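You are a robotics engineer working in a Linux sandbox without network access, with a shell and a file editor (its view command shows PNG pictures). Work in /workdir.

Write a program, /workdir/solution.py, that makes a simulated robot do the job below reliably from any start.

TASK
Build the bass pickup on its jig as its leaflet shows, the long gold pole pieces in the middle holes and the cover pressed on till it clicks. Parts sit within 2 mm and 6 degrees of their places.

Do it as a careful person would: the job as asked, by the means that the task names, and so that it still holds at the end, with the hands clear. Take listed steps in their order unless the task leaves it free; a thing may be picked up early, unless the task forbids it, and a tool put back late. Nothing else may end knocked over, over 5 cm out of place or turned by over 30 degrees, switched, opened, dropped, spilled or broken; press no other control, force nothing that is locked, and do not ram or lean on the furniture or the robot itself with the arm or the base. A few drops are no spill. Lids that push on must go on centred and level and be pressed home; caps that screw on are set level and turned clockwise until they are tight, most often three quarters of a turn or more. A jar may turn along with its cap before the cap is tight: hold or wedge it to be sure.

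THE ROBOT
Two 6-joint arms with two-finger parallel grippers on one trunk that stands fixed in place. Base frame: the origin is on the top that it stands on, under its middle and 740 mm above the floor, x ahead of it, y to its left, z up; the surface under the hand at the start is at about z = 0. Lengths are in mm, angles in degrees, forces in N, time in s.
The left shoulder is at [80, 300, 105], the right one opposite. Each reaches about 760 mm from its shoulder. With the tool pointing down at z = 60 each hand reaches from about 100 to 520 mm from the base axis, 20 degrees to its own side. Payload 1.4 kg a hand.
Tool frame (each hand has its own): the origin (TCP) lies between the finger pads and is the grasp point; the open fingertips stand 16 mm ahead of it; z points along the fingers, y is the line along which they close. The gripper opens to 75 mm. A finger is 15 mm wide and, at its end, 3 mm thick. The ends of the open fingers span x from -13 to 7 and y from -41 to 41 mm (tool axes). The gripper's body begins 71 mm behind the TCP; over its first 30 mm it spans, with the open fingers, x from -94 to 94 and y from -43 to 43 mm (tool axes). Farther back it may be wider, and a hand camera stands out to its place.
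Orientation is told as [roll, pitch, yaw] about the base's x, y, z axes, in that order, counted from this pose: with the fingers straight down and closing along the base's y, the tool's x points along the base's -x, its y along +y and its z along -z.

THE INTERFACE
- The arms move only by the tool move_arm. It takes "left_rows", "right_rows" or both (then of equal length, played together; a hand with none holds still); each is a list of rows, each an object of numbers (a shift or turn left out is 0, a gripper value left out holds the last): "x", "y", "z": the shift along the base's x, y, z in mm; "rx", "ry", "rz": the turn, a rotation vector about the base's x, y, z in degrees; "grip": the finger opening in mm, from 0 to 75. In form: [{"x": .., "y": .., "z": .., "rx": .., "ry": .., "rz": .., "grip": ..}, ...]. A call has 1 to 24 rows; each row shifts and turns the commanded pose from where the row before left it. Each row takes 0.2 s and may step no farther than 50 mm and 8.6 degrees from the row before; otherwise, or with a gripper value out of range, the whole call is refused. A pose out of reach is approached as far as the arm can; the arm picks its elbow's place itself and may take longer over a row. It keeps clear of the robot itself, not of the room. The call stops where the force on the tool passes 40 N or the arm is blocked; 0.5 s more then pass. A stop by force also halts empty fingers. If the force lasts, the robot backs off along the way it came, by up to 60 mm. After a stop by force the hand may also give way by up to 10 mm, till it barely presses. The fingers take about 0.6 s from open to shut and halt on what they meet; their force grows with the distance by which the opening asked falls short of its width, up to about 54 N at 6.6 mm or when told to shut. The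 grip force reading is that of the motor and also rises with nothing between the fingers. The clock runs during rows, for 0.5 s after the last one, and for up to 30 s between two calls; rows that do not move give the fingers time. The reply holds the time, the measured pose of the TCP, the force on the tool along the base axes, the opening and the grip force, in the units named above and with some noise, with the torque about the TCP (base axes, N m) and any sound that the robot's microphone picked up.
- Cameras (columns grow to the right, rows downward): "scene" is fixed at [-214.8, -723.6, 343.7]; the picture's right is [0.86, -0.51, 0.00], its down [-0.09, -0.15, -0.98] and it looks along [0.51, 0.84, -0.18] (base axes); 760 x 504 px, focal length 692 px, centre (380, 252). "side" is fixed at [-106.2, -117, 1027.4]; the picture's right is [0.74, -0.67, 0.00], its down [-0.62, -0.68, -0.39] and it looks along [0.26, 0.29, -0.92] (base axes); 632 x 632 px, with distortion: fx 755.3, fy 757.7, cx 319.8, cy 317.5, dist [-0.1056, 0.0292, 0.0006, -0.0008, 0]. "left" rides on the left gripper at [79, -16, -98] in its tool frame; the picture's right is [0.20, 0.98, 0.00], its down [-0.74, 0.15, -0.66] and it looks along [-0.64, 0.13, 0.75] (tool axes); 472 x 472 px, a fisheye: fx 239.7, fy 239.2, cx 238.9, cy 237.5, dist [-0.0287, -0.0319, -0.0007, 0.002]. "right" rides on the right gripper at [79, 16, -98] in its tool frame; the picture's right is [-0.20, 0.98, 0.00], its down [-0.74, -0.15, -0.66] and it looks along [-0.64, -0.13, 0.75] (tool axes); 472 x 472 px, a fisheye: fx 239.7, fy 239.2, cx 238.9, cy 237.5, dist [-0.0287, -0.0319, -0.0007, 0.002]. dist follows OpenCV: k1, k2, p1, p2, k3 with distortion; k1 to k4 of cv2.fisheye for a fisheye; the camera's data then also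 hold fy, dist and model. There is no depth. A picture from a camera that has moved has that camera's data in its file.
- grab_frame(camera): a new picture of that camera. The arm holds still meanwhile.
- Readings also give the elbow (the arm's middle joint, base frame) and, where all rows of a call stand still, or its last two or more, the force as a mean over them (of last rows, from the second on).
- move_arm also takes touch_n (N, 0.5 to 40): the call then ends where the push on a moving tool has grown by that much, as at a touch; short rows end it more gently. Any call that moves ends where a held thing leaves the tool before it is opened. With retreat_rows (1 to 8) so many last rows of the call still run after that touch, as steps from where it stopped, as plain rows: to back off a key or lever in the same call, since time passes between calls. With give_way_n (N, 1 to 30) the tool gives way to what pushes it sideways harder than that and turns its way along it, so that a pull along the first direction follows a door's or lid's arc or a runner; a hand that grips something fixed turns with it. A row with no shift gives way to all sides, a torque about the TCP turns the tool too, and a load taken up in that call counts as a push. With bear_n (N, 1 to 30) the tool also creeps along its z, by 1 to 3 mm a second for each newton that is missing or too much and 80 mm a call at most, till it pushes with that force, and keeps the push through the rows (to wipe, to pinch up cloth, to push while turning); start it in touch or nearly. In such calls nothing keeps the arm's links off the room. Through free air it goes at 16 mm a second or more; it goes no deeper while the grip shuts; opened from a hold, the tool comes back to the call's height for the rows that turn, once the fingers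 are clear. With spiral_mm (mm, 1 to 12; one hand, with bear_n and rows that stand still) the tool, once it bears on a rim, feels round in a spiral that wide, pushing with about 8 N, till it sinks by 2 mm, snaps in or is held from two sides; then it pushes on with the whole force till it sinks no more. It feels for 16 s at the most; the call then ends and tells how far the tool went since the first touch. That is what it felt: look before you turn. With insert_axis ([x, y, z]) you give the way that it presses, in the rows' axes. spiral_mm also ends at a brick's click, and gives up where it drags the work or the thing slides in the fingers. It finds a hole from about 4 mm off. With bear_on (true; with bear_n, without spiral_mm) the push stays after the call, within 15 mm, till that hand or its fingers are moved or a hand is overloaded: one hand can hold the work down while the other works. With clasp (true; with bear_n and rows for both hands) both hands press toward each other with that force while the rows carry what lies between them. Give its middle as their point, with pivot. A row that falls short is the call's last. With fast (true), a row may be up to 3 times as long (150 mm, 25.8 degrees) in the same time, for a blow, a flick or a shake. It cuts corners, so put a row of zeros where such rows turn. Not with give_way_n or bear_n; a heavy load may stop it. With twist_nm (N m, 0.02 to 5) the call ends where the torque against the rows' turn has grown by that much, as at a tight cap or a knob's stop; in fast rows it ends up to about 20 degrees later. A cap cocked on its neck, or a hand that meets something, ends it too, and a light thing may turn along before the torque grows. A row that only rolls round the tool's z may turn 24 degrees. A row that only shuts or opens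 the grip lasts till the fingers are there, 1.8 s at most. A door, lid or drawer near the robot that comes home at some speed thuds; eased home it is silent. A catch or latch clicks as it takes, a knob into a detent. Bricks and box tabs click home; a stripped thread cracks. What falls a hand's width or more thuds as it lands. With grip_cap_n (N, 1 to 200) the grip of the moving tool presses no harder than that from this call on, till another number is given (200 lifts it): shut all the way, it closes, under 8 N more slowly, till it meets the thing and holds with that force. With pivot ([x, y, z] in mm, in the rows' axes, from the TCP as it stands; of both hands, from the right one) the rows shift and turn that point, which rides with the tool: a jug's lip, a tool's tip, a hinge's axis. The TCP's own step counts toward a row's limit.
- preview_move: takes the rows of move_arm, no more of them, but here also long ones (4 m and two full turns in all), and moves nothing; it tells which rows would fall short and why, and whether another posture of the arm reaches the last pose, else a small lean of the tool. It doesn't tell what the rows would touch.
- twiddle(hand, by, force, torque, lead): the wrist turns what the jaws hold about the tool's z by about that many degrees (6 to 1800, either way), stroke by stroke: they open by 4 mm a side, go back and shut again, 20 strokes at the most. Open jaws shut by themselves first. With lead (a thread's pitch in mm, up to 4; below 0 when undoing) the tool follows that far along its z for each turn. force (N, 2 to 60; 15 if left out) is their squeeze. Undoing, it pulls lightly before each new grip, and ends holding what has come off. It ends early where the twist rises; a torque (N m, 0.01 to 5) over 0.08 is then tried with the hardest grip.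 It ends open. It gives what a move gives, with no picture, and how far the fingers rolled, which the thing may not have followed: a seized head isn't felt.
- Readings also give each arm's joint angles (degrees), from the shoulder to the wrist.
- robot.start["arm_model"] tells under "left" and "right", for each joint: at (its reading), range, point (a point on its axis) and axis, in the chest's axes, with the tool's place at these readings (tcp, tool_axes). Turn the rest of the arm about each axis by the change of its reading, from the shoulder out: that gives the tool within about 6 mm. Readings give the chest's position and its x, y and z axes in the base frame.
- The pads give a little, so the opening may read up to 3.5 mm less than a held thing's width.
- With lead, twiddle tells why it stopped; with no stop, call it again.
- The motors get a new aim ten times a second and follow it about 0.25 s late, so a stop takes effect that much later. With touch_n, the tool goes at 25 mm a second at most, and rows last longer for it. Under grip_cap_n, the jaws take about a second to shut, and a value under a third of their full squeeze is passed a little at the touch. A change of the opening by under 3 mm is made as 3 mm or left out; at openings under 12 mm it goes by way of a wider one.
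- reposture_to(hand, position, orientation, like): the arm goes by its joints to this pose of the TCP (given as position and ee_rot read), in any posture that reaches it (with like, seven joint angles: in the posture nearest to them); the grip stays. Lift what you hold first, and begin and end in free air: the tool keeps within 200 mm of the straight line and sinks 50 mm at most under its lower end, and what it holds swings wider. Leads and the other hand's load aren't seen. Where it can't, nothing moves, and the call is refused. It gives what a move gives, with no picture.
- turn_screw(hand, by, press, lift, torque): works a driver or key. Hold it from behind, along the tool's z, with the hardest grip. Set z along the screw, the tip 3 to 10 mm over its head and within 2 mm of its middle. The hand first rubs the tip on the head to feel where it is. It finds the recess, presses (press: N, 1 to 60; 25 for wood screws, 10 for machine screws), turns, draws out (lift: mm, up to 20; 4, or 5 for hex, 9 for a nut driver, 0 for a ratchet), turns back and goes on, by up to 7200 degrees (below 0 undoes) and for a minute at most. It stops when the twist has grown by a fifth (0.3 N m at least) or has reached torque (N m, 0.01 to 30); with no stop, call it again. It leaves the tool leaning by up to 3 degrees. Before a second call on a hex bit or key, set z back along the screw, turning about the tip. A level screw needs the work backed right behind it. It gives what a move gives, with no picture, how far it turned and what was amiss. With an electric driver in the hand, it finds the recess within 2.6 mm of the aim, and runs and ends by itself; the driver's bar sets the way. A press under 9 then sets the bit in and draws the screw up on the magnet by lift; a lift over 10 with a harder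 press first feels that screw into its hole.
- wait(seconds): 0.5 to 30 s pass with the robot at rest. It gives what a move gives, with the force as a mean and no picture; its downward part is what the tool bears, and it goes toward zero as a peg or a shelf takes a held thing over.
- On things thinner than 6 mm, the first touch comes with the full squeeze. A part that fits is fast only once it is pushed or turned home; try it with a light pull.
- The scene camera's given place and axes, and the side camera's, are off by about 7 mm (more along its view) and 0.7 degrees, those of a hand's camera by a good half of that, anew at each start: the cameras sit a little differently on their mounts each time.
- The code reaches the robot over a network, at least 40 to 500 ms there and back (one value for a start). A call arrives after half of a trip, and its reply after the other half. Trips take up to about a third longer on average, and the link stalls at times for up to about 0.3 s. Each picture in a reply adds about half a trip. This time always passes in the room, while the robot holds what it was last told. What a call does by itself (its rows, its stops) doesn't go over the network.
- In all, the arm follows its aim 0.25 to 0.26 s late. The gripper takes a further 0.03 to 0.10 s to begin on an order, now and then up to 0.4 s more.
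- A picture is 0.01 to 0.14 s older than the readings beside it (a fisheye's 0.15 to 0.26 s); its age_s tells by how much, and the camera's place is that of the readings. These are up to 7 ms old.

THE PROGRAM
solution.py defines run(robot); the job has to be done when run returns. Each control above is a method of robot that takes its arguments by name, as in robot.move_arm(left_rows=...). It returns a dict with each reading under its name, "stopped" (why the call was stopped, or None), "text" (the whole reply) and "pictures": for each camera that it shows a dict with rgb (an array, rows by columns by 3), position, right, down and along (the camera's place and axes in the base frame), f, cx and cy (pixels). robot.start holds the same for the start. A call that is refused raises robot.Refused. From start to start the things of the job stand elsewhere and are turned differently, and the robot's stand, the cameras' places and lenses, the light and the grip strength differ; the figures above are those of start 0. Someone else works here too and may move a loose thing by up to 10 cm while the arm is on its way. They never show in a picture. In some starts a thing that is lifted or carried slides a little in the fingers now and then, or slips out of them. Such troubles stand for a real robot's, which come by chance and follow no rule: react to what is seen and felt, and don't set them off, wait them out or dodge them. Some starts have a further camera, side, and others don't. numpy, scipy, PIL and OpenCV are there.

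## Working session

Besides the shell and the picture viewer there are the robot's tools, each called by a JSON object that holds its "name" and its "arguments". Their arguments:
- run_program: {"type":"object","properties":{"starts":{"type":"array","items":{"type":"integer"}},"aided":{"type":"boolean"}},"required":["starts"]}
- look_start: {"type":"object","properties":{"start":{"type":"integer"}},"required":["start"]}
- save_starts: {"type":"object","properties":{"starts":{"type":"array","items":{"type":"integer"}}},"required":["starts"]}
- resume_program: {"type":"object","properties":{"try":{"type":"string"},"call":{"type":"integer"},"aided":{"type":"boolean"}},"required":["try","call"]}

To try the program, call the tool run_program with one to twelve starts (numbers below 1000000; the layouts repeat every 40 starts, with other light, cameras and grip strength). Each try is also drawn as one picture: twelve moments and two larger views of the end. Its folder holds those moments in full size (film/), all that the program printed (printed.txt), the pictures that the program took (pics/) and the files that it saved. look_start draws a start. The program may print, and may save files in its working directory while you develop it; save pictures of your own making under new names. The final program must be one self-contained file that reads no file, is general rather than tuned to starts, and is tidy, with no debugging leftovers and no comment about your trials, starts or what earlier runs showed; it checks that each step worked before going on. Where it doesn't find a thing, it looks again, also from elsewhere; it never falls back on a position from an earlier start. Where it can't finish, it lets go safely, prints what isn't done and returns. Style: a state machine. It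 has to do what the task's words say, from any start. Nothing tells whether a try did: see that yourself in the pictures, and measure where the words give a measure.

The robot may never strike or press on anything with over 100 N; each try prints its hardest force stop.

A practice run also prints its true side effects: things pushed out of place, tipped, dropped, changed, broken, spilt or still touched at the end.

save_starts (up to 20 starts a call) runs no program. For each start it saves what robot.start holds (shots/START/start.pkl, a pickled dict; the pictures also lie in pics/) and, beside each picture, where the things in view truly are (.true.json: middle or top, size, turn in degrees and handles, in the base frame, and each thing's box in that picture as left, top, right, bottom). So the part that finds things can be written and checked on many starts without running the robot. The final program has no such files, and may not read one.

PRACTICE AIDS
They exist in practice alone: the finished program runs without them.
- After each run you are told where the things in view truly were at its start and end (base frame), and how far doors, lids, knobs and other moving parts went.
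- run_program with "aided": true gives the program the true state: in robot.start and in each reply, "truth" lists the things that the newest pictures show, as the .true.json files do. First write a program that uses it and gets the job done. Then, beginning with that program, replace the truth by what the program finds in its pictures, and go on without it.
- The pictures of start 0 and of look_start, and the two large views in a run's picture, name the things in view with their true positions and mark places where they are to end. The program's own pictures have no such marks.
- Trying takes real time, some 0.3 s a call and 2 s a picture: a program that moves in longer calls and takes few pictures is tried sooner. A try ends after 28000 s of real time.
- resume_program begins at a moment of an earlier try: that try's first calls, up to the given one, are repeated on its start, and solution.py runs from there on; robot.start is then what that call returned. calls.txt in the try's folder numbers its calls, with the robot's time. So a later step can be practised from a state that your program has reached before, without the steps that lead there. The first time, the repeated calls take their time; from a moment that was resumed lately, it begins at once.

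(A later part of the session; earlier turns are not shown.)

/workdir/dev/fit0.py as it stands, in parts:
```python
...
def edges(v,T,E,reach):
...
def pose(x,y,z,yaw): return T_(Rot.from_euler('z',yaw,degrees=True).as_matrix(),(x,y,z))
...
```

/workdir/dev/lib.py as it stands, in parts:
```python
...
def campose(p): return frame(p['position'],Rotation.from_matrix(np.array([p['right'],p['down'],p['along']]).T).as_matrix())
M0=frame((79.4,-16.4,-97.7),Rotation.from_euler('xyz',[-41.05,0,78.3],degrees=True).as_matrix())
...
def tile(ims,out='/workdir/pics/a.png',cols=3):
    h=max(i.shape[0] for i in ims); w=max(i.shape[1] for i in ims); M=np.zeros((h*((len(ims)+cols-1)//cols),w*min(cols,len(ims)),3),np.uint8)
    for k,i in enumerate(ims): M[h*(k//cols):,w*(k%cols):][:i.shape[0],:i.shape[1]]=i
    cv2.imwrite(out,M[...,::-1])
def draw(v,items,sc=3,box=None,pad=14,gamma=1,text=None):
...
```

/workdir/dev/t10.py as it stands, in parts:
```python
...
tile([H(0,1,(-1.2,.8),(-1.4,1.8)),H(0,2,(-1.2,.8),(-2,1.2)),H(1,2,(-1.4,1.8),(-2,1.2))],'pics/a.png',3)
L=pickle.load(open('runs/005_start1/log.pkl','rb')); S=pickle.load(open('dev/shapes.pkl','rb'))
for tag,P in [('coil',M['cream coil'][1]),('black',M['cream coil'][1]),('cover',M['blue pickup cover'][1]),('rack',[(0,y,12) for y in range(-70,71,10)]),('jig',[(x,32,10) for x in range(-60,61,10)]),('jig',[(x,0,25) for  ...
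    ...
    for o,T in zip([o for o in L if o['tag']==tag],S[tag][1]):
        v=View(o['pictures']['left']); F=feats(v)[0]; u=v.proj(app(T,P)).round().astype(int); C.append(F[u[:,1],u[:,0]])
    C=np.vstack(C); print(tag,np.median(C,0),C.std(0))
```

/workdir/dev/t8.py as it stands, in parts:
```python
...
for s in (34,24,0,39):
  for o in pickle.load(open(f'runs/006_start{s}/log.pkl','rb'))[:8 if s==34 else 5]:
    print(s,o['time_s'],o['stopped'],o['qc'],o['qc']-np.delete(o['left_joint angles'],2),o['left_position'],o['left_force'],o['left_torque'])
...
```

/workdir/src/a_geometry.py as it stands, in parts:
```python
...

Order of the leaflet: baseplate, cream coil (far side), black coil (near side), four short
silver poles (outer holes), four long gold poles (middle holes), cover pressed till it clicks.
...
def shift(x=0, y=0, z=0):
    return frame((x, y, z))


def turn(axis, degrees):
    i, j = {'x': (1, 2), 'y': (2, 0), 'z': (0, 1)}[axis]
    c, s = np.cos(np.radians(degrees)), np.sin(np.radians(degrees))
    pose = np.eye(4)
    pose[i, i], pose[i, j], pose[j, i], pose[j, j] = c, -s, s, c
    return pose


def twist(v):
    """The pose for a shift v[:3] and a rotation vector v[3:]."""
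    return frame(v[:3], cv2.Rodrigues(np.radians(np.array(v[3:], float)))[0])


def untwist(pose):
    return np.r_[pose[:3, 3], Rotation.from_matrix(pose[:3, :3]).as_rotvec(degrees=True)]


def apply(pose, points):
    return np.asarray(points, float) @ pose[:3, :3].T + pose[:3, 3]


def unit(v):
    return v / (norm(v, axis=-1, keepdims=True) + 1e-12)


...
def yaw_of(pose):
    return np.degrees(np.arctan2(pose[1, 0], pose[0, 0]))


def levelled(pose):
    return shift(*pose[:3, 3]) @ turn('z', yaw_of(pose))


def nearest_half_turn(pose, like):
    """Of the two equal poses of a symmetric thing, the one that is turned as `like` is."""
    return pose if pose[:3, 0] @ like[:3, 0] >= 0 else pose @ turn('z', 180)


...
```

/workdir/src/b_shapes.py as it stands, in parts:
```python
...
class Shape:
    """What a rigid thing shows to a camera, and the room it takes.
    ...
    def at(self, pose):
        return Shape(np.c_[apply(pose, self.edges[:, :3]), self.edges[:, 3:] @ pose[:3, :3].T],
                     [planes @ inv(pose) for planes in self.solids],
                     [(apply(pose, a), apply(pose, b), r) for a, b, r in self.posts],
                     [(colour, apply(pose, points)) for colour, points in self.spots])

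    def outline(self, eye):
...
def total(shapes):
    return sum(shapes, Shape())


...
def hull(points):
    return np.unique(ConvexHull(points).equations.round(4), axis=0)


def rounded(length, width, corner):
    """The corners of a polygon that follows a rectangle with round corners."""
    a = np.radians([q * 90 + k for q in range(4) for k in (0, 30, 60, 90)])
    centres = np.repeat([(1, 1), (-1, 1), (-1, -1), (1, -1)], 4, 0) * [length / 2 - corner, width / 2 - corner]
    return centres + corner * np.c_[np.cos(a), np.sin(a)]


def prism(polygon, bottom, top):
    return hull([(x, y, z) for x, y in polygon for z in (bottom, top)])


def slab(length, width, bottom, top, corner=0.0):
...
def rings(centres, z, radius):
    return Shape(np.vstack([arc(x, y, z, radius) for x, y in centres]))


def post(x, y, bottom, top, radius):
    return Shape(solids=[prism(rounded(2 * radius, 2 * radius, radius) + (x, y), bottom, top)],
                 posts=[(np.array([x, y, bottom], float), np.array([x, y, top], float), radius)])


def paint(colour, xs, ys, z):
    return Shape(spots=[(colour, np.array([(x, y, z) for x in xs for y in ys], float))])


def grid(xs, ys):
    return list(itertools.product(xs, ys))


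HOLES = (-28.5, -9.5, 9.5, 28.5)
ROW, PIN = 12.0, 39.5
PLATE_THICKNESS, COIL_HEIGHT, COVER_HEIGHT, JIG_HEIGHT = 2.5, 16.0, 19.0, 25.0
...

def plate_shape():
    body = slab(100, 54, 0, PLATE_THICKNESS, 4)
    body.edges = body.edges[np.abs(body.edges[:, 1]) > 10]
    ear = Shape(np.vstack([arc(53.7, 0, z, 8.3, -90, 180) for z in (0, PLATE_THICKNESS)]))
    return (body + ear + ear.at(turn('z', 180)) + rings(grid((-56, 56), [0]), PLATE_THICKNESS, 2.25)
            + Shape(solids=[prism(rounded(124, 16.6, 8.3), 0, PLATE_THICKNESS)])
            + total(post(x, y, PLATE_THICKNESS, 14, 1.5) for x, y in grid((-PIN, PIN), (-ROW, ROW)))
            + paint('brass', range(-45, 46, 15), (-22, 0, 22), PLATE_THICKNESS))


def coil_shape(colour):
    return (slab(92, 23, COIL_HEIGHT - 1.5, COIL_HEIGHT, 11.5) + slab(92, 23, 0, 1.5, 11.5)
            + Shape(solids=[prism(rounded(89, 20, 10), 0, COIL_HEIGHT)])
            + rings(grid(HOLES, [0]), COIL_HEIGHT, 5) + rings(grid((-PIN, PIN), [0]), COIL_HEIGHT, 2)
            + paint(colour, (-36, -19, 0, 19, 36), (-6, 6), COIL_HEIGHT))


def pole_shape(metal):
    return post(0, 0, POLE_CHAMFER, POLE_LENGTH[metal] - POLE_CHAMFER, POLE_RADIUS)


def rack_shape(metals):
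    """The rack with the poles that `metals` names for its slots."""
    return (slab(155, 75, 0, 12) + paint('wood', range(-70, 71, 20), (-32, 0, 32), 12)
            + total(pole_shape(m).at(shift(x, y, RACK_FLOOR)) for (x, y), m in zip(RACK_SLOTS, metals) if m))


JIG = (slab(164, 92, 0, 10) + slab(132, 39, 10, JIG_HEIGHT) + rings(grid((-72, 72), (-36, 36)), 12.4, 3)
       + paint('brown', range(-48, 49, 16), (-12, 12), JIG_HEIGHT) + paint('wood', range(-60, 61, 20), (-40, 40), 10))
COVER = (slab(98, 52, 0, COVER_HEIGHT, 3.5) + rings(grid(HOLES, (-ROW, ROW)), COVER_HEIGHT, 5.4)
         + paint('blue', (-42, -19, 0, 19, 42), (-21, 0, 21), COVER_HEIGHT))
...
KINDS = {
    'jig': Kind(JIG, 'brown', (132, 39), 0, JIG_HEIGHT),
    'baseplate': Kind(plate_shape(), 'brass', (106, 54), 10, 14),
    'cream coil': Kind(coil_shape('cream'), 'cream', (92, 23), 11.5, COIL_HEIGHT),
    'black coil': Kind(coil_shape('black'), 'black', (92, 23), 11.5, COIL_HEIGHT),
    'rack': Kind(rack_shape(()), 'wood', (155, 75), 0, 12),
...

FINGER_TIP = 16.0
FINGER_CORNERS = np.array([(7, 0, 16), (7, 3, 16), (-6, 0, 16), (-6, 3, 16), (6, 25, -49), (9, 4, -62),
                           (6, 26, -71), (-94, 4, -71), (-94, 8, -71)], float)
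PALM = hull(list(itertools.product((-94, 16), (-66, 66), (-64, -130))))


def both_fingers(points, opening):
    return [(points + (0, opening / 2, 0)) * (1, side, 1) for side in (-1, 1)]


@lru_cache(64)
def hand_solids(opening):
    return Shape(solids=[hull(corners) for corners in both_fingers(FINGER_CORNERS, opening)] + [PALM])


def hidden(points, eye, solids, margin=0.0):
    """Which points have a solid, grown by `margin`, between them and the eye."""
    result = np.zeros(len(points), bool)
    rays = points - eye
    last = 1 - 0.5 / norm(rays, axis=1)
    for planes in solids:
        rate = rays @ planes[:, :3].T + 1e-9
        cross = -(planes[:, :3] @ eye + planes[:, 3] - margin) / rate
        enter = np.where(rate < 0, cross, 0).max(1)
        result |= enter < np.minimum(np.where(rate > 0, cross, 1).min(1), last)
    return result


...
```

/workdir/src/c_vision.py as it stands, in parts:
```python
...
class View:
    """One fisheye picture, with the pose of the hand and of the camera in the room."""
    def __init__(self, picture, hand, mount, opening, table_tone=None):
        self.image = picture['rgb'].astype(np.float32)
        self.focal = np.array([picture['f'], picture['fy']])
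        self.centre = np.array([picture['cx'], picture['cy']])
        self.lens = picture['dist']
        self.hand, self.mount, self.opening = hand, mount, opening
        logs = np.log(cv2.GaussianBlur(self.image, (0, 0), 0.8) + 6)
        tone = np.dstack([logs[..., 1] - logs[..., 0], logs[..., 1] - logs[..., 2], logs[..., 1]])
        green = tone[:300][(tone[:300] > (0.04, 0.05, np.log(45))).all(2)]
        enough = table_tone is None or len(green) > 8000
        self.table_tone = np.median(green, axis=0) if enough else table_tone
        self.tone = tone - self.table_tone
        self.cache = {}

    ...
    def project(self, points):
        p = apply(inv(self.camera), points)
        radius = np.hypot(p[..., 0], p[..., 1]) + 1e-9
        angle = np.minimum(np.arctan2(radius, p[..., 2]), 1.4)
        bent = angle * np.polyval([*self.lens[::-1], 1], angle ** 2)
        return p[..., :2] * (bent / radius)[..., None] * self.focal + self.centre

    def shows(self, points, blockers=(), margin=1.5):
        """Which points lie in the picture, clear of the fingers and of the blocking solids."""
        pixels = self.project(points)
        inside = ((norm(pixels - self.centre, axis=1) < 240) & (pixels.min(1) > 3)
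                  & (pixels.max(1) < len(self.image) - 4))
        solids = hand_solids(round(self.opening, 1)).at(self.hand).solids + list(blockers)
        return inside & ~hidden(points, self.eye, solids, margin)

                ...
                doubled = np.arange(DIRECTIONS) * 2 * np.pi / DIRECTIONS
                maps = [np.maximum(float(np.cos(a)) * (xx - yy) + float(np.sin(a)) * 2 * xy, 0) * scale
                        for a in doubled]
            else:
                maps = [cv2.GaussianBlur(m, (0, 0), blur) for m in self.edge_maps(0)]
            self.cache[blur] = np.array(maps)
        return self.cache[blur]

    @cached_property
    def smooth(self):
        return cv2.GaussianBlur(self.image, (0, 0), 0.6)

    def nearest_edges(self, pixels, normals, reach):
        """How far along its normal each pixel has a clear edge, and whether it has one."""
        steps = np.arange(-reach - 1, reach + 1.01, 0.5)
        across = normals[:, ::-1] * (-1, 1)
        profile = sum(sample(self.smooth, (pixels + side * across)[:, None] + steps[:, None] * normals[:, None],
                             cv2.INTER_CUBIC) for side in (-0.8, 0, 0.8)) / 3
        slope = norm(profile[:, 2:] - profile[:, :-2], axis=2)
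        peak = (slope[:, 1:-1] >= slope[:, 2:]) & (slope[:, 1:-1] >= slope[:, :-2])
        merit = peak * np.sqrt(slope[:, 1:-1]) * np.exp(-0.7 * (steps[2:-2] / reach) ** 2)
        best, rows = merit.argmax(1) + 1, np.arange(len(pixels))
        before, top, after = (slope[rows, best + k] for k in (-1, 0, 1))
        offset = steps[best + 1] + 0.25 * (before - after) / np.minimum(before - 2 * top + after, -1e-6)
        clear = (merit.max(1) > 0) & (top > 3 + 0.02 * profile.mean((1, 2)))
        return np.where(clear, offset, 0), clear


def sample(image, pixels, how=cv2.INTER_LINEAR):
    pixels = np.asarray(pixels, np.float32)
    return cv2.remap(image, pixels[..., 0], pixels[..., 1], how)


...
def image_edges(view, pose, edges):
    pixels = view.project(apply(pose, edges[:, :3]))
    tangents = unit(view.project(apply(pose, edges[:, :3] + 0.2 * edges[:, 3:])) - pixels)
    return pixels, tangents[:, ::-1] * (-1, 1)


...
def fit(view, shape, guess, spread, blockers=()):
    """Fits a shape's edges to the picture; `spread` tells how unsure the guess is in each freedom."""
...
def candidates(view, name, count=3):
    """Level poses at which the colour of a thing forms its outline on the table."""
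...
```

View /workdir/pics/a.png

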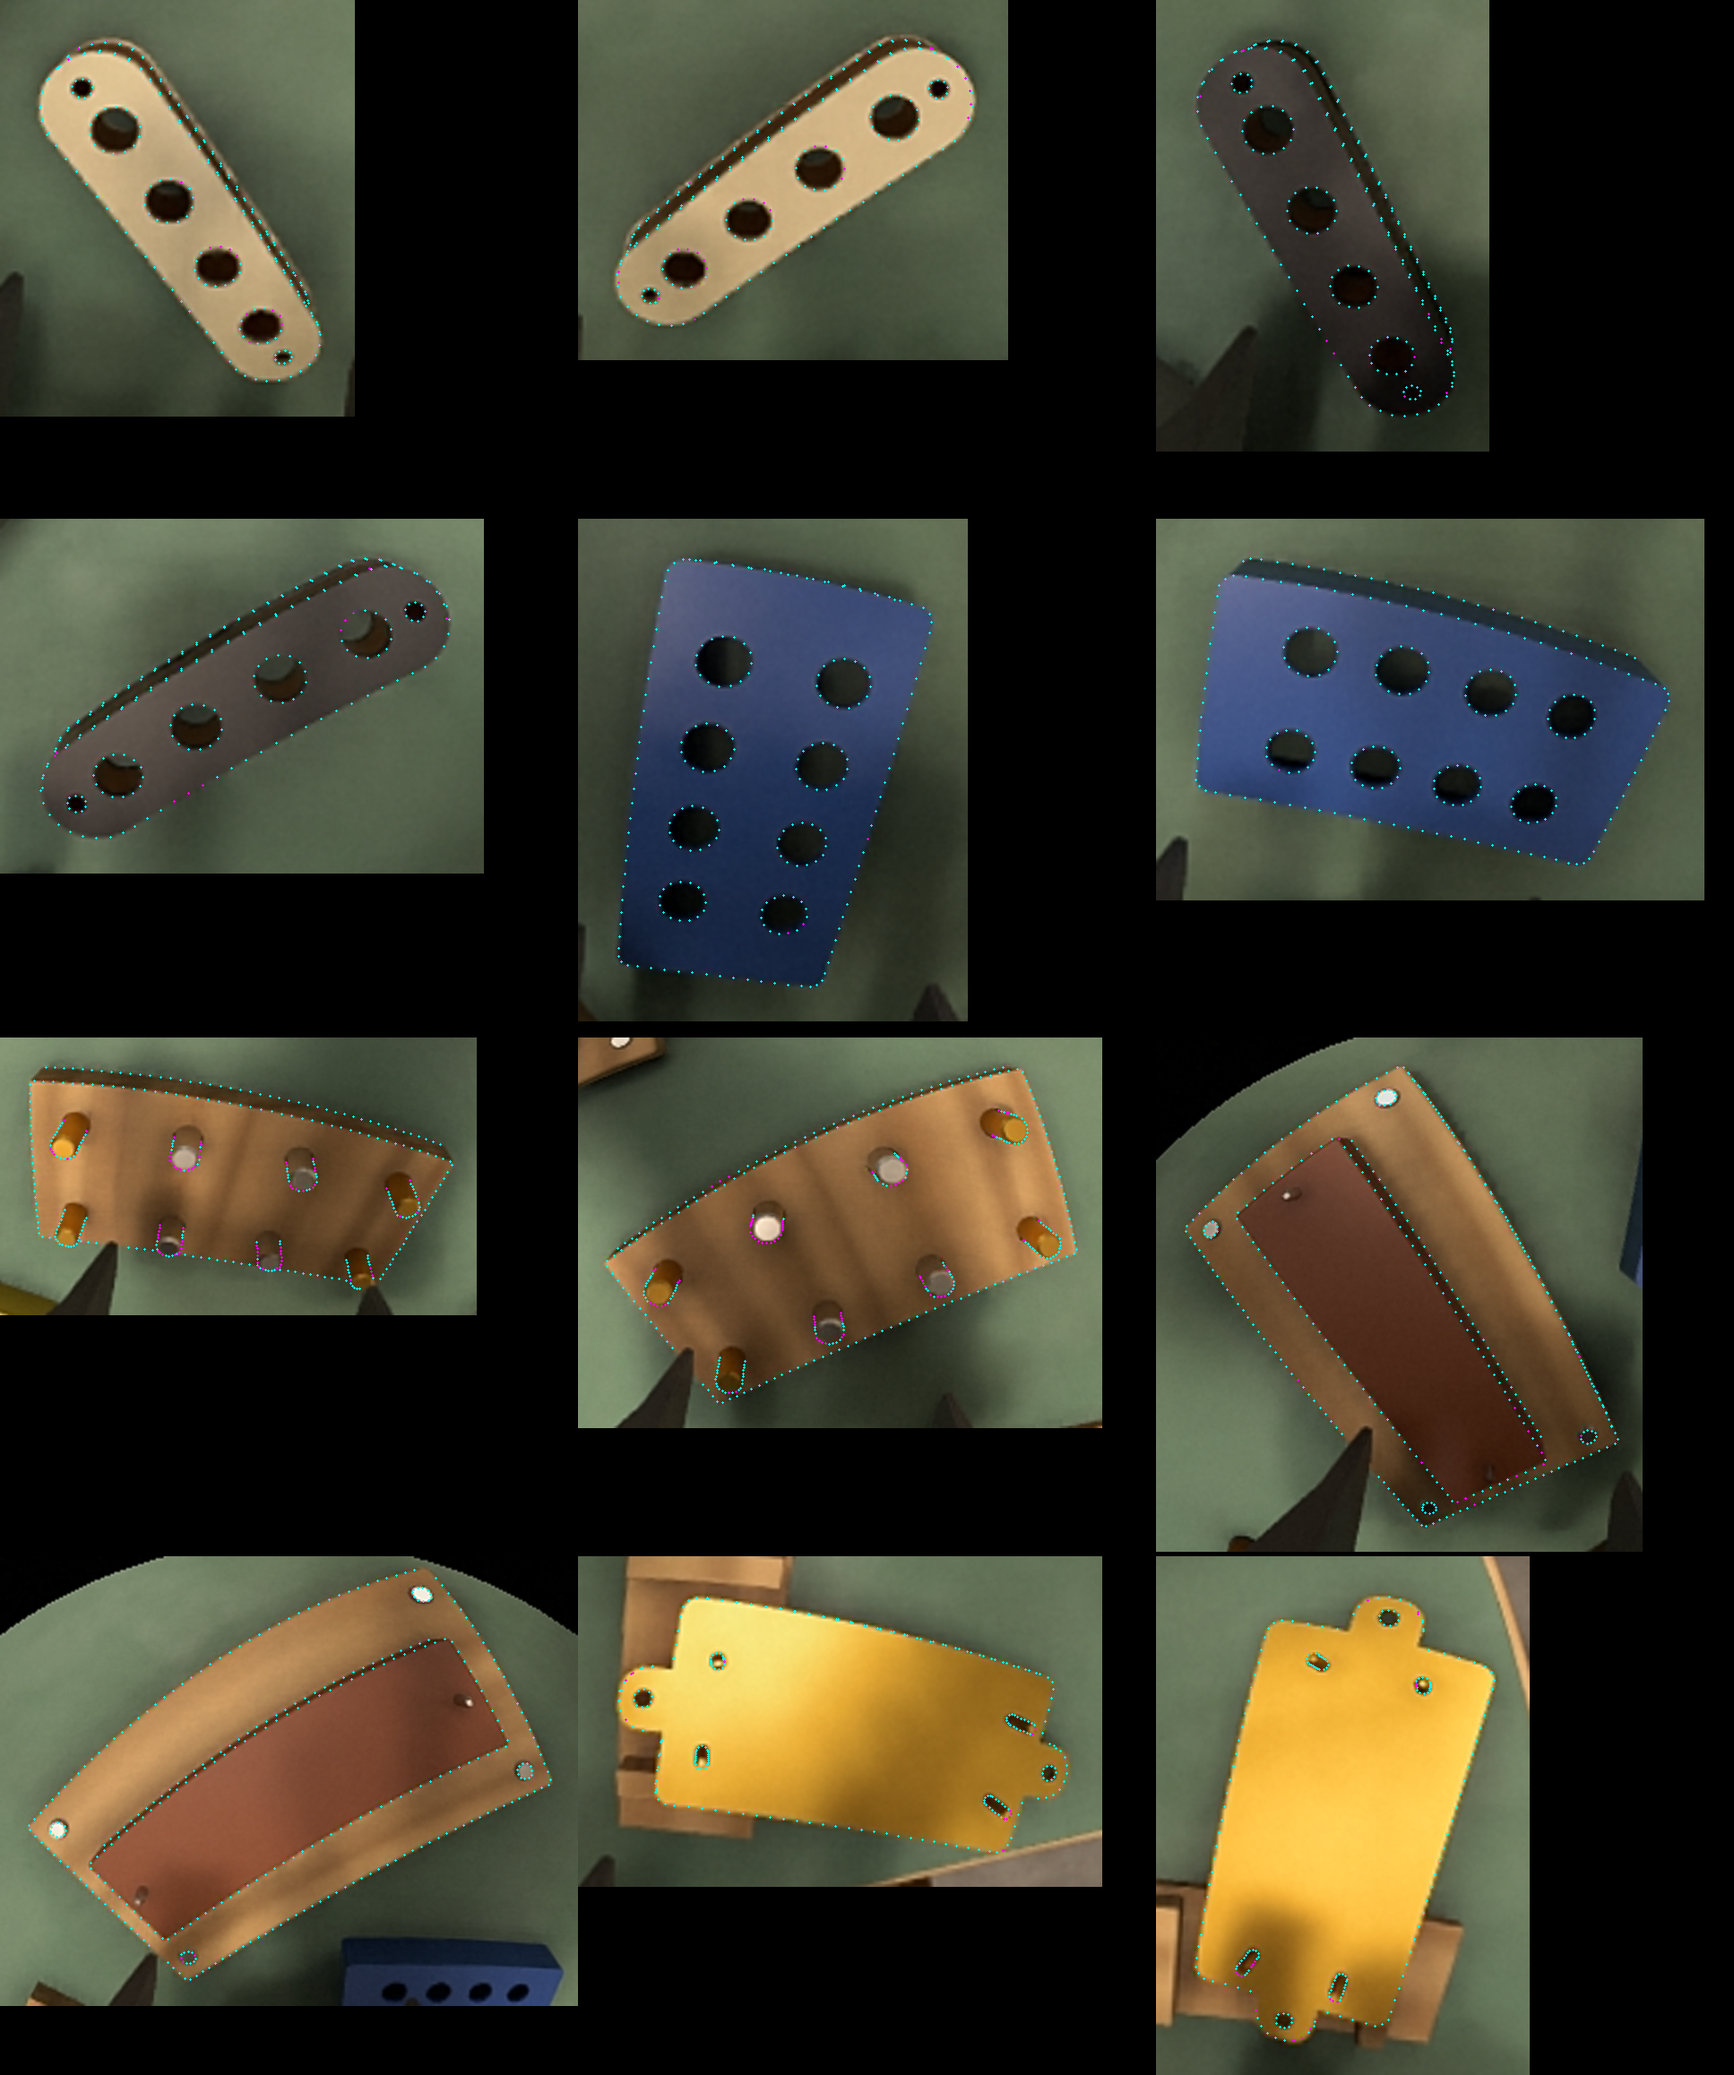

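```bash
cd /workdir; cat > /tmp/t.py <<'E'
exec(open('/workdir/dev/lib.py').read())
from scipy.optimize import least_squares
L=pickle.load(open('runs/005_start1/log.pkl','rb'))
MX=shift(3.7,.6,3.1)@M0
def setg(v,g):
    lin=cv2.GaussianBlur((v.image/255)**g,(0,0),.6)*255
    v.__dict__['smooth']=lin*(1 if g==1 else 3)
def shapefit(vs,Ts,mk,p0,free):
    p=dict(p0); Ts=list(Ts)
    for it in range(3):
        obs=[]
        for i,v in enumerate(vs):
            sh=mk(p); Ts[i]=fit(v,sh,Ts[i],(.3,.3,.8,.5,.5,.3)).pose
            eye=apply(inv(Ts[i]),v.eye); E=sh.outline(eye); m=~hidden(E[:,:3],eye,sh.solids,-.15)&v.shows(apply(Ts[i],E[:,:3]))
            px,n=image_edges(v,Ts[i],E); off,ok=v.nearest_edges(px,n,1.5)
            gaps=px[None,m]-px[:,None]; bs=np.abs((gaps*n[:,None]).sum(2)); cr=((bs>.8)&(bs<3)&(norm(gaps,axis=2)<4.5)&(abs(n@n[m].T)>.96)).any(1)
            obs.append((px+off[:,None]*n,n,m&ok&~cr,eye))
        def res(x):
            q=dict(p); q.update(zip(free,x)); sh=mk(q); x=x[len(free):].reshape(-1,6)
            return np.concatenate([((v.project(apply(T@twist(d),sh.outline(o[3])[:,:3]))-o[0])*o[1]).sum(1)[o[2]] for v,T,d,o in zip(vs,Ts,x,obs)])
        r=least_squares(res,np.r_[[p[k] for k in free],np.zeros(6*len(vs))],loss='cauchy',f_scale=.3,x_scale='jac',max_nfev=15)
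        p.update(zip(free,r.x)); Ts=[T@twist(d) for T,d in zip(Ts,r.x[len(free):].reshape(-1,6))]
    print({k:round(float(x),2) for k,x in p.items()},'mad',np.median(np.abs(r.fun)).round(3),'z',np.array([T[2,3] for T in Ts]))
_line,_arc=line,arc
def fixed(p0,mk):
    # keep sample counts fixed while dimensions vary
    counts=[]
    def run(p,rec):
        global line,arc
        it=iter(counts)
        def l(a,b,step=3.5,margin=1.5):
            if rec: r=_line(a,b,step,margin); counts.append(len(r)); return r
            n=next(it); return _line(a,b,(norm(np.subtract(b,a))-2*margin)/(n-1),margin)
        def ar(x,y,z,radius,start=0,sweep=360):
            if rec: r=_arc(x,y,z,radius,start,sweep); counts.append(len(r)); return r
            n=next(it); a=np.radians(start+sweep*(np.arange(n)+.5)/n); c,s=np.cos(a),np.sin(a); return np.c_[x+radius*c,y+radius*s,z+0*a,-s,c,0*a]
        line,arc=l,ar; sh=mk(p); line,arc=_line,_arc; return sh
    run(p0,1); return lambda p:run(p,0)
coil=lambda p:slab(p['L'],p['W'],16-p['t'],16,p['W']/2)+slab(p['L'],p['W'],0,p['t'],p['W']/2)+Shape(solids=[prism(rounded(89,20,10),0,16)])+rings(grid(HOLES,[0]),16,p['r'])+rings(grid((-p['px'],p['px']),[0]),16,p['pr'])
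cover=lambda p:slab(p['L'],p['W'],19-p['H'],19,p['c'])+rings(grid(HOLES,(-p['y'],p['y'])),19,p['r'])
def plate(p):
    b=slab(p['L'],54,0,2.5,p['c']); b.edges=b.edges[abs(b.edges[:,1])>10]; b.edges=b.edges[b.edges[:,2]>1]
    e=Shape(np.vstack([arc(p['ex']-p['ec'],p['ey']-p['ec'],2.5,p['ec'],0,90),arc(p['ex']-p['ec'],p['ec']-p['ey'],2.5,p['ec'],-90,90),line((51.5,p['ey'],2.5),(55,p['ey'],2.5),1.5,0),line((51.5,-p['ey'],2.5),(55,-p['ey'],2.5),1.5,0)]))
    return b+e+e.at(turn('z',180))+rings(grid((-p['h'],p['h']),[0]),2.5,p['r'])
jig=lambda p:slab(164,p['W'],p['z0'],10)+slab(p['l'],p['w'],10,p['zt'])+rings(grid((-p['sx'],p['sx']),(-p['sy'],p['sy'])),p['zs'],p['sr'])
for tag,name,mk,p0 in [('coil','cream coil',coil,dict(L=92,W=23,t=1.5,r=5,px=39.5,pr=2)),('black','black coil',coil,dict(L=92,W=23,t=1.5,r=5,px=39.5,pr=2)),('cover','cover',cover,dict(L=98,W=52,H=19,c=3.5,y=12,r=5.4)),('plate','baseplate',plate,dict(L=100,c=4,ex=62,ey=8,ec=6.5,h=56,r=2.2)),('jig','jig',jig,dict(W=92,z0=0,l=132,w=39,zt=25,sx=72,sy=36,zs=12.4,sr=3))]:
    vs=[];Ts=[]
    for o in L:
        if o['tag']!=tag: continue
        p=o['pictures']['left']; v=View(p,campose(p)@inv(M0),MX,75); c=candidates(v,name)
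        r=[fit(v,KINDS[name].shape,g@shift(z=10*(name=='baseplate')),(6,6,8,3,3,4) if name!='baseplate' else (8,8,12,12,10,5)) for g in c]; vs.append(v); Ts.append(max(r,key=lambda s:s.support*s.colour).pose)
    for g in(1,1.6,2.2):
        for v in vs: setg(v,g)
        print(tag,g,end=' '); shapefit(vs,Ts,fixed(p0,mk),p0,list(p0))
E
time python /tmp/t.py
```

```text
coil 1 {'L': 92.06, 'W': 22.61, 't': 0.15, 'r': 4.67, 'px': 39.48, 'pr': 1.84} mad 0.148 z [-0.50 -0.46 -0.59  0.18]
coil 1.6 {'L': 91.96, 'W': 22.49, 't': 0.15, 'r': 4.8, 'px': 39.48, 'pr': 1.99} mad 0.145 z [-0.43 -0.47 -0.55  0.13]
coil 2.2 {'L': 91.82, 'W': 22.38, 't': 0.15, 'r': 4.88, 'px': 39.48, 'pr': 2.08} mad 0.134 z [-0.37 -0.43 -0.50  0.04]
black 1 {'L': 91.8, 'W': 22.96, 't': 0.03, 'r': 4.86, 'px': 39.47, 'pr': 1.97} mad 0.091 z [ 4.58  5.31  5.49  4.59]
black 1.6 {'L': 91.87, 'W': 22.99, 't': -0.0, 'r': 4.93, 'px': 39.48, 'pr': 2.08} mad 0.086 z [ 4.57  4.96  5.44  4.57]
black 2.2 {'L': 91.91, 'W': 23.01, 't': -0.04, 'r': 4.97, 'px': 39.47, 'pr': 2.14} mad 0.089 z [ 4.58  5.07  5.44  4.61]
cover 1 {'L': 98.06, 'W': 52.52, 'H': 17.96, 'c': 3.42, 'y': 11.99, 'r': 5.39} mad 0.091 z [-2.45 -0.14  0.52  0.34]
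cover 1.6 {'L': 98.03, 'W': 52.43, 'H': 18.48, 'c': 3.27, 'y': 11.99, 'r': 5.49} mad 0.08 z [-2.53 -0.12  0.46  0.28]
cover 2.2 {'L': 98.01, 'W': 52.33, 'H': 18.96, 'c': 3.12, 'y': 12.0, 'r': 5.58} mad 0.081 z [-2.61 -0.11  0.41  0.22]
plate 1 {'L': 99.93, 'c': 4.55, 'ex': 61.88, 'ey': 8.05, 'ec': 6.32, 'h': 55.87, 'r': 2.22} mad 0.075 z [ 10.46  11.05  10.78   8.95]
plate 1.6 {'L': 100.05, 'c': 4.46, 'ex': 61.96, 'ey': 8.01, 'ec': 6.27, 'h': 55.99, 'r': 2.31} mad 0.069 z [ 10.17  10.70  10.45   8.82]
plate 2.2 {'L': 100.15, 'c': 4.35, 'ex': 62.03, 'ey': 7.97, 'ec': 6.23, 'h': 56.11, 'r': 2.39} mad 0.067 z [  9.86  10.35  10.10   8.56]
jig 1 {'W': 91.93, 'z0': -48.23, 'l': 132.1, 'w': 38.97, 'zt': 24.81, 'sx': 72.14, 'sy': 36.16, 'zs': 12.42, 'sr': 2.97} mad 0.127 z [-0.79  0.02  0.93  0.99 -0.72]
jig 1.6 {'W': 91.85, 'z0': -39.48, 'l': 132.15, 'w': 39.02, 'zt': 24.91, 'sx': 72.17, 'sy': 36.17, 'zs': 12.47, 'sr': 2.94} mad 0.128 z [-0.93 -0.06  0.85  0.91 -0.80]
jig 2.2 {'W': 91.76, 'z0': -27.45, 'l': 132.23, 'w': 39.06, 'zt': 25.02, 'sx': 72.21, 'sy': 36.18, 'zs': 12.51, 'sr': 2.93} mad 0.13 z [-1.08 -0.15  0.74  0.80 -0.88]
real	0m33.631s
user	1m5.419s
sys	0m0.299s
```

```bash
cd /workdir; python - <<'E'
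import re
p='src/c_vision.py'; s=open(p).read()
s=s.replace('''    @cached_property
    def smooth(self):
        return cv2.GaussianBlur(self.image, (0, 0), 0.6)
''','''    @cached_property
    def light(self):
        """The picture in linear light, where blur doesn't shift an edge."""
        return cv2.GaussianBlur(self.image ** 2, (0, 0), 0.6)
''')
s=s.replace('''sum(sample(self.smooth,''','''sum(sample(self.light,''')
s=s.replace('''        slope = norm(profile[:, 2:] - profile[:, :-2], axis=2)
''','''        level = np.sqrt(np.abs(profile.mean(1, keepdims=True)) + 100)
        slope = norm((profile[:, 2:] - profile[:, :-2]) / (2 * level), axis=2)
''')
s=s.replace("(top > 3 + 0.02 * profile.mean((1, 2)))","(top > 2.5 + 0.02 * level.mean((1, 2)))")
s=s.replace('''        self.hand, self.mount, self.opening = hand, mount, opening
''','''        self.hand, self.mount, self.fingers = hand, mount, hand_solids(round(opening, 1))
''')
s=s.replace("solids = hand_solids(round(self.opening, 1)).at(self.hand).solids + list(blockers)","solids = self.fingers.at(self.hand).solids + list(blockers)")
open(p,'w').write(s)
p='src/b_shapes.py'; s=open(p).read()
a=s.index('def plate_shape'); b=s.index('def pole_shape')
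s=s[:a]+'''def plate_shape():
    body, ears = slab(100, 54, 0, PLATE_THICKNESS, 4.3), slab(124, 16, 0, PLATE_THICKNESS, 6.3)
    body.edges = body.edges[np.abs(body.edges[:, 1]) > 10]
    ears.edges = ears.edges[np.abs(ears.edges[:, 0]) > 52]
    return (body + ears + rings(grid((-56, 56), [0]), PLATE_THICKNESS, 2.35)
            + total(post(x, y, PLATE_THICKNESS, 13.6, 1.55) for x, y in grid((-PIN, PIN), (-ROW, ROW)))
            + paint('brass', range(-45, 46, 15), (-22, 0, 22), PLATE_THICKNESS))


def coil_shape(colour):
    return (slab(92, 22.9, 0.3, COIL_HEIGHT, 11.45) + rings(grid(HOLES, [0]), COIL_HEIGHT, 4.95)
            + rings(grid((-PIN, PIN), [0]), COIL_HEIGHT, 2.1)
            + paint(colour, (-36, -19, 0, 19, 36), (-6, 6), COIL_HEIGHT))


'''+s[b:]
s=s.replace("slab(98, 52, 0, COVER_HEIGHT, 3.5) + rings(grid(HOLES, (-ROW, ROW)), COVER_HEIGHT, 5.4)","slab(98, 52.3, 0, COVER_HEIGHT, 3.2) + rings(grid(HOLES, (-ROW, ROW)), COVER_HEIGHT, 5.55)")
s=s.replace("slab(164, 92, 0, 10) + slab(132, 39, 10, JIG_HEIGHT) + rings(grid((-72, 72), (-36, 36)), 12.4, 3)","slab(163.7, 91.7, 0, 10) + slab(132, 39, 10, JIG_HEIGHT) + rings(grid((-72, 72), (-36, 36)), 12.5, 2.95)")
open(p,'w').write(s)
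E
cat > /tmp/t.py <<'E'
exec(open('/workdir/dev/lib.py').read())
from scipy.optimize import least_squares
def mk(p):
    E=[]
    def ln(a,b,n): a,b=np.array(a,float),np.array(b,float); return np.c_[a+np.linspace(0,1,n)[:,None]*(b-a),np.tile(unit(b-a),(n,1))]
    for s in(-1,1):
        k='L' if s<0 else 'R'
        f=lambda *P:[np.array([x,s*(37.5+y),z]) for x,y,z in P]
        E+=[ln(*f((p['x'],1,16),(p['x'],2,16)),3),ln(*f((6.5,p['o1'],13),(6.2,p['o2'],-8)),10),ln(*f((6,p['u1'],-16),(5,p['u2'],-44)),8),
            ln(*f((4,p['b1'],16),(-3,p['b2'],16)),4),ln(*f((-10,p['i1'],11),(-45,p['i2'],-24)),10)]
    return Shape(np.vstack(E))
p=dict(x=7,o1=3.3,o2=6.8,u1=9.5,u2=22,b1=0,b2=0,i1=0,i2=2)
vs=[]
for s in range(40):
    st=pickle.load(open(f'shots/{s}/start.pkl','rb')); v=View(st['pictures']['left'],np.eye(4),M0,75); v.fingers=Shape(); vs.append(v)
for it in range(4):
    sh=mk(p); R=[fit(v,sh,np.eye(4),(3.5,3,4,.3,.3,.3)) for v in vs]
    D=np.array([untwist(r.pose) for r in R]); su=np.array([r.support for r in R]); print(np.median(su),su.min(),np.median(D,0),D.std(0))
    obs=[]
    for v,r in zip(vs,R):
        if r.support<np.percentile(su,25): continue
        px,n=image_edges(v,r.pose,sh.edges); off,ok=v.nearest_edges(px,n,3 if it<2 else 1.5); obs.append((v,r.pose,px+off[:,None]*n,n,ok))
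    free=list(p)
    def res(x):
        sh=mk(dict(zip(free,x))); x=x[len(free):].reshape(-1,3)
        return np.concatenate([((v.project(apply(shift(*d)@T,sh.edges[:,:3]))-u)*n).sum(1)[ok] for (v,T,u,n,ok),d in zip(obs,x)]+[np.mean([o[1][:3,3]+d for o,d in zip(obs,x)],0)*.6])
    r=least_squares(res,np.r_[list(p.values()),np.zeros(3*len(obs))],loss='soft_l1',f_scale=.3,max_nfev=6); p=dict(zip(free,r.x)); print({k:round(float(x),2) for k,x in p.items()})
print(np.sort(su))
tile([draw(vs[i],[(sh,R[i].pose)],2,box=np.array([70,170,390,320]),gamma=.6) for i in list(np.argsort(su)[:4])+[0,1]],cols=2)
E
time python /tmp/t.py
```

```text
0.85 0.7571428571428571 [ 1.79 -0.37 -0.07  0.09 -0.15 -0.08] [ 3.08  2.16  3.55  0.11  0.04  0.08]
{'x': 6.2, 'o1': 3.26, 'o2': 7.1, 'u1': 9.82, 'u2': 22.41, 'b1': 0.1, 'b2': 0.03, 'i1': -0.13, 'i2': 2.35}
0.9428571428571428 0.8428571428571429 [ 1.56 -0.31 -0.11  0.12 -0.09 -0.08] [ 3.11  2.18  3.66  0.11  0.07  0.10]
{'x': 6.13, 'o1': 4.0, 'o2': 7.88, 'u1': 10.52, 'u2': 23.17, 'b1': 0.77, 'b2': 0.72, 'i1': 0.5, 'i2': 3.01}
0.9571428571428572 0.8571428571428571 [ 0.24 -0.02  1.85  0.13 -0.06 -0.08] [ 3.17  2.22  3.72  0.11  0.07  0.09]
{'x': 6.05, 'o1': 3.75, 'o2': 7.65, 'u1': 10.35, 'u2': 23.02, 'b1': 0.5, 'b2': 0.46, 'i1': 0.27, 'i2': 2.79}
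0.9428571428571428 0.8571428571428571 [ 0.67 -0.11  1.22  0.14 -0.03 -0.07] [ 3.15  2.20  3.71  0.11  0.07  0.09]
{'x': 6.1, 'o1': 3.79, 'o2': 7.7, 'u1': 10.43, 'u2': 23.13, 'b1': 0.52, 'b2': 0.48, 'i1': 0.3, 'i2': 2.84}
[ 0.86  0.90  0.91  0.91  0.91  0.91  0.91  0.91  0.91  0.91  0.93  0.93  0.93  0.94  0.94  0.94  0.94  0.94  0.94  0.94  0.94  0.94  0.94  0.96  0.96  0.96  0.96  0.96  0.96  0.97  0.97
  0.97  0.97  0.97  0.99  0.99  0.99  0.99  1.00  1.00]
real	0m10.645s
user	0m16.549s
sys	0m1.414s
```

View /workdir/pics/a.png

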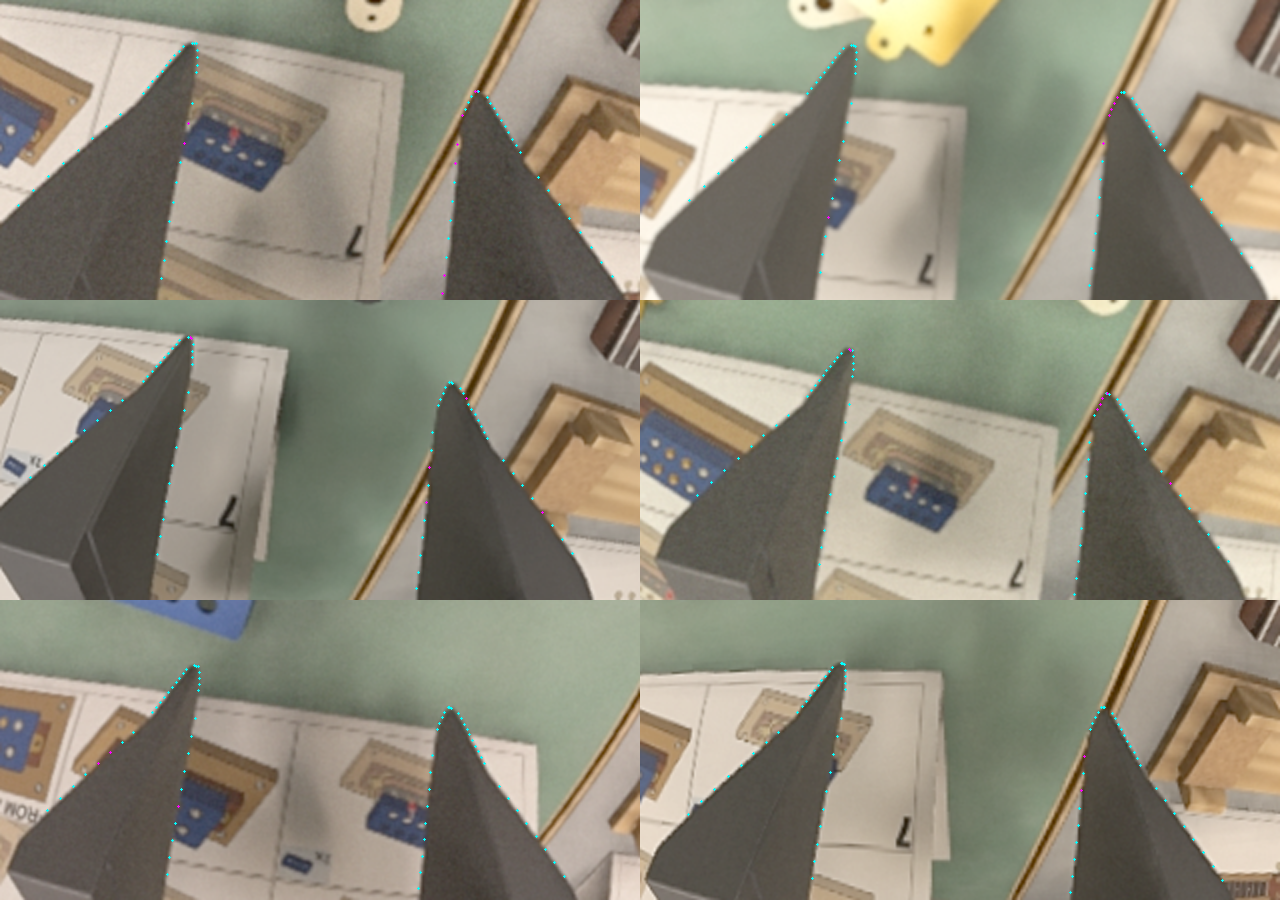

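```bash
cd /workdir; python - <<'E'
p='src/b_shapes.py'; s=open(p).read()
a=s.index('FINGER_TIP = '); b=s.index('def both_fingers')
s=s[:a]+'''FINGER_TIP = 16.0
FINGER_CORNERS = np.array([(7.5, 0, 16), (7.5, 3, 16), (-4, 0, 16), (-4, 3, 16), (6, 26, -49), (9, 4, -62),
                           (6, 26, -71), (-92, 4, -71), (-92, 8, -71)], float)
FINGER_OUTLINE = np.array([[(7.5, 1, 16), (7.5, 2, 16)], [(7.8, 3.25, 13), (7.5, 7.1, -8)],
                           [(7.3, 9.8, -16), (6.3, 22.4, -44)], [(5.3, 0.05, 16), (-1.7, 0.05, 16)],
                           [(-8.7, -0.15, 11), (-43.7, 2.35, -24)]])
PALM = hull(list(itertools.product((-94, 16), (-66, 66), (-64, -130))))


'''+s[b:]
s=s.replace('''def hidden(''','''OPEN_FINGERS = Shape(np.vstack([line(a, b, min(3, norm(b - a) / 3), 0)
                                for finger in both_fingers(FINGER_OUTLINE, 75) for a, b in finger]))


def hidden(''')
open(p,'w').write(s)
E
cat > src/d_kinematics.py <<'E'
# ----------------------------------------------------------------------------- kinematics

ARM_BASE = np.array([60.0, 300.0, 105.0])
UPPER_ARM, FOREARM, WRIST_LINK, TOOL = 264.0, (-60.0, 0, 245.0), 74.0, (44.0, 0, 166.3)
LOWEST = np.array([-148, -88, 2, -88, 2, -118.0])
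HIGHEST = np.array([173, 118, 175, 88, 178, 118.0])
TOOL_DOWN = turn('y', 180)
CAMERA_MOUNT = shift(79.4, -16.4, -97.7) @ turn('z', 78.3) @ turn('x', -41.05)


def forward(q):
    return (shift(*ARM_BASE) @ turn('z', -q[0]) @ shift(20) @ turn('y', q[1]) @ shift(z=UPPER_ARM)
            @ turn('y', q[2]) @ shift(*FOREARM) @ turn('y', q[3]) @ shift(z=WRIST_LINK)
            @ turn('x', 90 - q[4]) @ turn('z', -q[5]) @ shift(*TOOL))


def bend(reach, height):
    """Shoulder and elbow angles that bring the forearm's end to a place in the arm's plane."""
    length = norm(FOREARM)
    elbow = np.arccos(np.clip((reach ** 2 + height ** 2 - UPPER_ARM ** 2 - length ** 2)
                              / (2 * UPPER_ARM * length), -1, 1))
    shoulder = np.arctan2(reach, height) - np.arctan2(length * np.sin(elbow), UPPER_ARM + length * np.cos(elbow))
    return np.degrees([shoulder, elbow + np.arctan2(-FOREARM[0], FOREARM[2])])


def inverse(pose):
    wrist = apply(pose, np.negative(TOOL)) - ARM_BASE
    heading = np.degrees(np.arctan2(wrist[1], wrist[0]))
    heading -= 360 * (heading > 167)
    pitch, roll, spin = Rotation.from_matrix((turn('z', -heading) @ pose)[:3, :3]).as_euler('YXZ', degrees=True)
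    pitch %= 360
    shoulder, elbow = bend(np.hypot(*wrist[:2]) - 20 - WRIST_LINK * np.sin(np.radians(pitch)),
                           wrist[2] - WRIST_LINK * np.cos(np.radians(pitch)))
    return np.array([-heading, shoulder, elbow, pitch - shoulder - elbow, 90 - roll, -spin])


def joint_room(q):
    """Degrees left to the nearest joint limit, counting a nearly straight elbow as one."""
    return min((q - LOWEST).min(), (HIGHEST - q).min(), q[2] - 20)


E
cat > /tmp/t.py <<'E'
exec(open('/workdir/dev/lib.py').read())
from scipy.optimize import least_squares
print(np.abs(CAMERA_MOUNT-M0).max())
def mount(p):
    v=View(p,np.eye(4),CAMERA_MOUNT,75); v.fingers=Shape(); r=fit(v,OPEN_FINGERS,np.eye(4),(3.5,3,4,.3,.3,.3)); return inv(r.pose)@CAMERA_MOUNT,r
FULL=rack_shape(['gold']*2+['silver']*4+['gold']*2)
for run in ['005_start1']+[f'006_start{s}' for s in(0,39,6,24,2,28,13)]:
    L=[o for o in pickle.load(open(f'runs/{run}/log.pkl','rb')) if 'left' in o.get('pictures',{}) and o['tag'] not in('grip','finger')]
    ms=[mount(o['pictures']['left']) for o in L]; D=np.array([untwist(r.pose) for m,r in ms]); X=inv(twist(np.median(D,0)))@CAMERA_MOUNT
    print(run,np.median(D,0),D.std(0)[:3],min(r.support for m,r in ms))
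    obs=[]
    for i,o in enumerate(L):
        p=o['pictures']['left']; h=campose(p)@inv(CAMERA_MOUNT); v=View(p,h,X,75); q=inverse(h)
        for name,k in KINDS.items():
            if name=='baseplate': continue
            for g in candidates(v,name,2):
                r=fit(v,k.shape,g,(8,8,10,3,3,5))
                d=norm(r.pose[:3,3]-v.eye)
                if r.support*r.colour>.75 and r.seen>.7 and abs(r.pose[2,3])<25 and d<330: obs.append((name,q,inv(h)@r.pose,d,r.support))
    names=sorted({o[0] for o in obs}); 
    ref={n:min([o for o in obs if o[0]==n],key=lambda o:o[3]) for n in names}; ref={n:levelled(forward(o[1])@o[2]) for n,o in ref.items()}
    obs=[o for o in obs if norm((forward(o[1])@o[2]-ref[o[0]])[:2,3])<50]
    def errs(x,sag):
        out=[]
        for n,q,T,d,s in obs:
            dq=x[:6].copy()
            if sag:
                r3=np.sin(np.radians(q[1]+q[2]-13.8)); r4=np.sin(np.radians(q[1]+q[2]+q[3])); r2=np.sin(np.radians(q[1]))
                dq[1]+=x[6]*(r2+.6*r3); dq[2]+=x[7]*r3; dq[3]+=x[8]*r4
            w=forward(q+dq)@T; a=x[9+3*names.index(n):][:3]; R=shift(ref[n][0,3]+a[0],ref[n][1,3]+a[1])@turn('z',yaw_of(ref[n])+a[2])
            out.append(untwist(inv(R)@nearest_half_turn(w,R)))
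        return np.array(out)
    W=np.array([[1,1,1,2,2,2]])*np.array([150/o[3] for o in obs])[:,None]
    x0=np.zeros(9+3*len(names)); print('   n',len(obs),'raw',np.sqrt((errs(x0,0)**2).mean(0)))
    for sag in(0,1):
        r=least_squares(lambda x:np.r_[(errs(x,sag)*W).ravel()/1.5,x[:9]/2.5],x0,loss='soft_l1'); print('   ',r.x[:9],'rms',np.sqrt((errs(r.x,sag)**2).mean(0)))
E
time python /tmp/t.py
```

```text
1.1102230246251565e-16
005_start1 [-3.87 -1.15 -2.61  0.05 -0.15 -0.03] [ 0.03  0.02  0.05] 0.8777777777777778
   n 51 raw [ 5.14  3.85  3.26  2.16  1.42  0.75]
    [-0.00  0.41 -0.87 -1.41  0.60 -1.66  0.00 -0.00  0.00] rms [ 2.98  1.55  2.57  1.92  0.83  0.64]
    [-0.00  0.07  0.32 -1.43  0.61 -1.62  0.28 -1.12 -0.74] rms [ 3.01  1.55  2.55  1.91  0.84  0.64]
006_start0 [-7.19 -3.65  0.63  0.06 -0.20 -0.04] [ 0.05  0.01  0.08] 0.9333333333333333
   n 6 raw [ 14.56   1.77   4.62   2.74   2.79   0.07]
    [ 0.00  0.52 -0.55  2.73 -2.23  2.26 -0.00  0.00  0.00] rms [ 0.61  0.07  3.57  1.41  0.45  0.02]
    [-0.00  0.34 -0.27  2.72 -2.26  2.23  0.43 -0.30  0.21] rms [ 0.60  0.06  3.49  1.45  0.49  0.02]
006_start39 [-2.12  3.11  2.15  0.21 -0.08 -0.19] [ 0.04  0.03  0.08] 0.8666666666666667
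   n 7 raw [ 15.23  20.49   4.80   2.01   2.54   0.51]
    [ 0.00 -0.56  0.26  2.25 -1.72  3.91  0.00 -0.00  0.00] rms [ 1.40  1.19  3.28  0.69  1.27  0.32]
    [ 0.00 -0.54  0.14  2.23 -1.72  3.91 -0.11  0.14  0.05] rms [ 1.41  1.18  3.29  0.68  1.27  0.32]
006_start6 [ 1.26 -6.23  1.75 -0.10 -0.06  0.13] [ 0.02  0.03  0.09] 0.8444444444444444
   n 0 raw nan/tmp/t.py:34: RuntimeWarning: Mean of empty slice.
  x0=np.zeros(9+3*len(names)); print('   n',len(obs),'raw',np.sqrt((errs(x0,0)**2).mean(0)))
numpy/_core/_methods.py:144: RuntimeWarning: invalid value encountered in scalar divide
  ret = ret.dtype.type(ret / rcount)
Traceback (most recent call last):
  File "/tmp/t.py", line 36, in <module>
    r=least_squares(lambda x:np.r_[(errs(x,sag)*W).ravel()/1.5,x[:9]/2.5],x0,loss='soft_l1'); print('   ',r.x[:9],'rms',np.sqrt((errs(r.x,sag)**2).mean(0)))
  File "/tmp/t.py", line 36, in <lambda>
    r=least_squares(lambda x:np.r_[(errs(x,sag)*W).ravel()/1.5,x[:9]/2.5],x0,loss='soft_l1'); print('   ',r.x[:9],'rms',np.sqrt((errs(r.x,sag)**2).mean(0)))
                                    ~~~~~~~~~~~^~
ValueError: operands could not be broadcast together with shapes (0,) (0,6) 

real	1m3.433s
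user	1m44.614s
sys	0m0.699s
```

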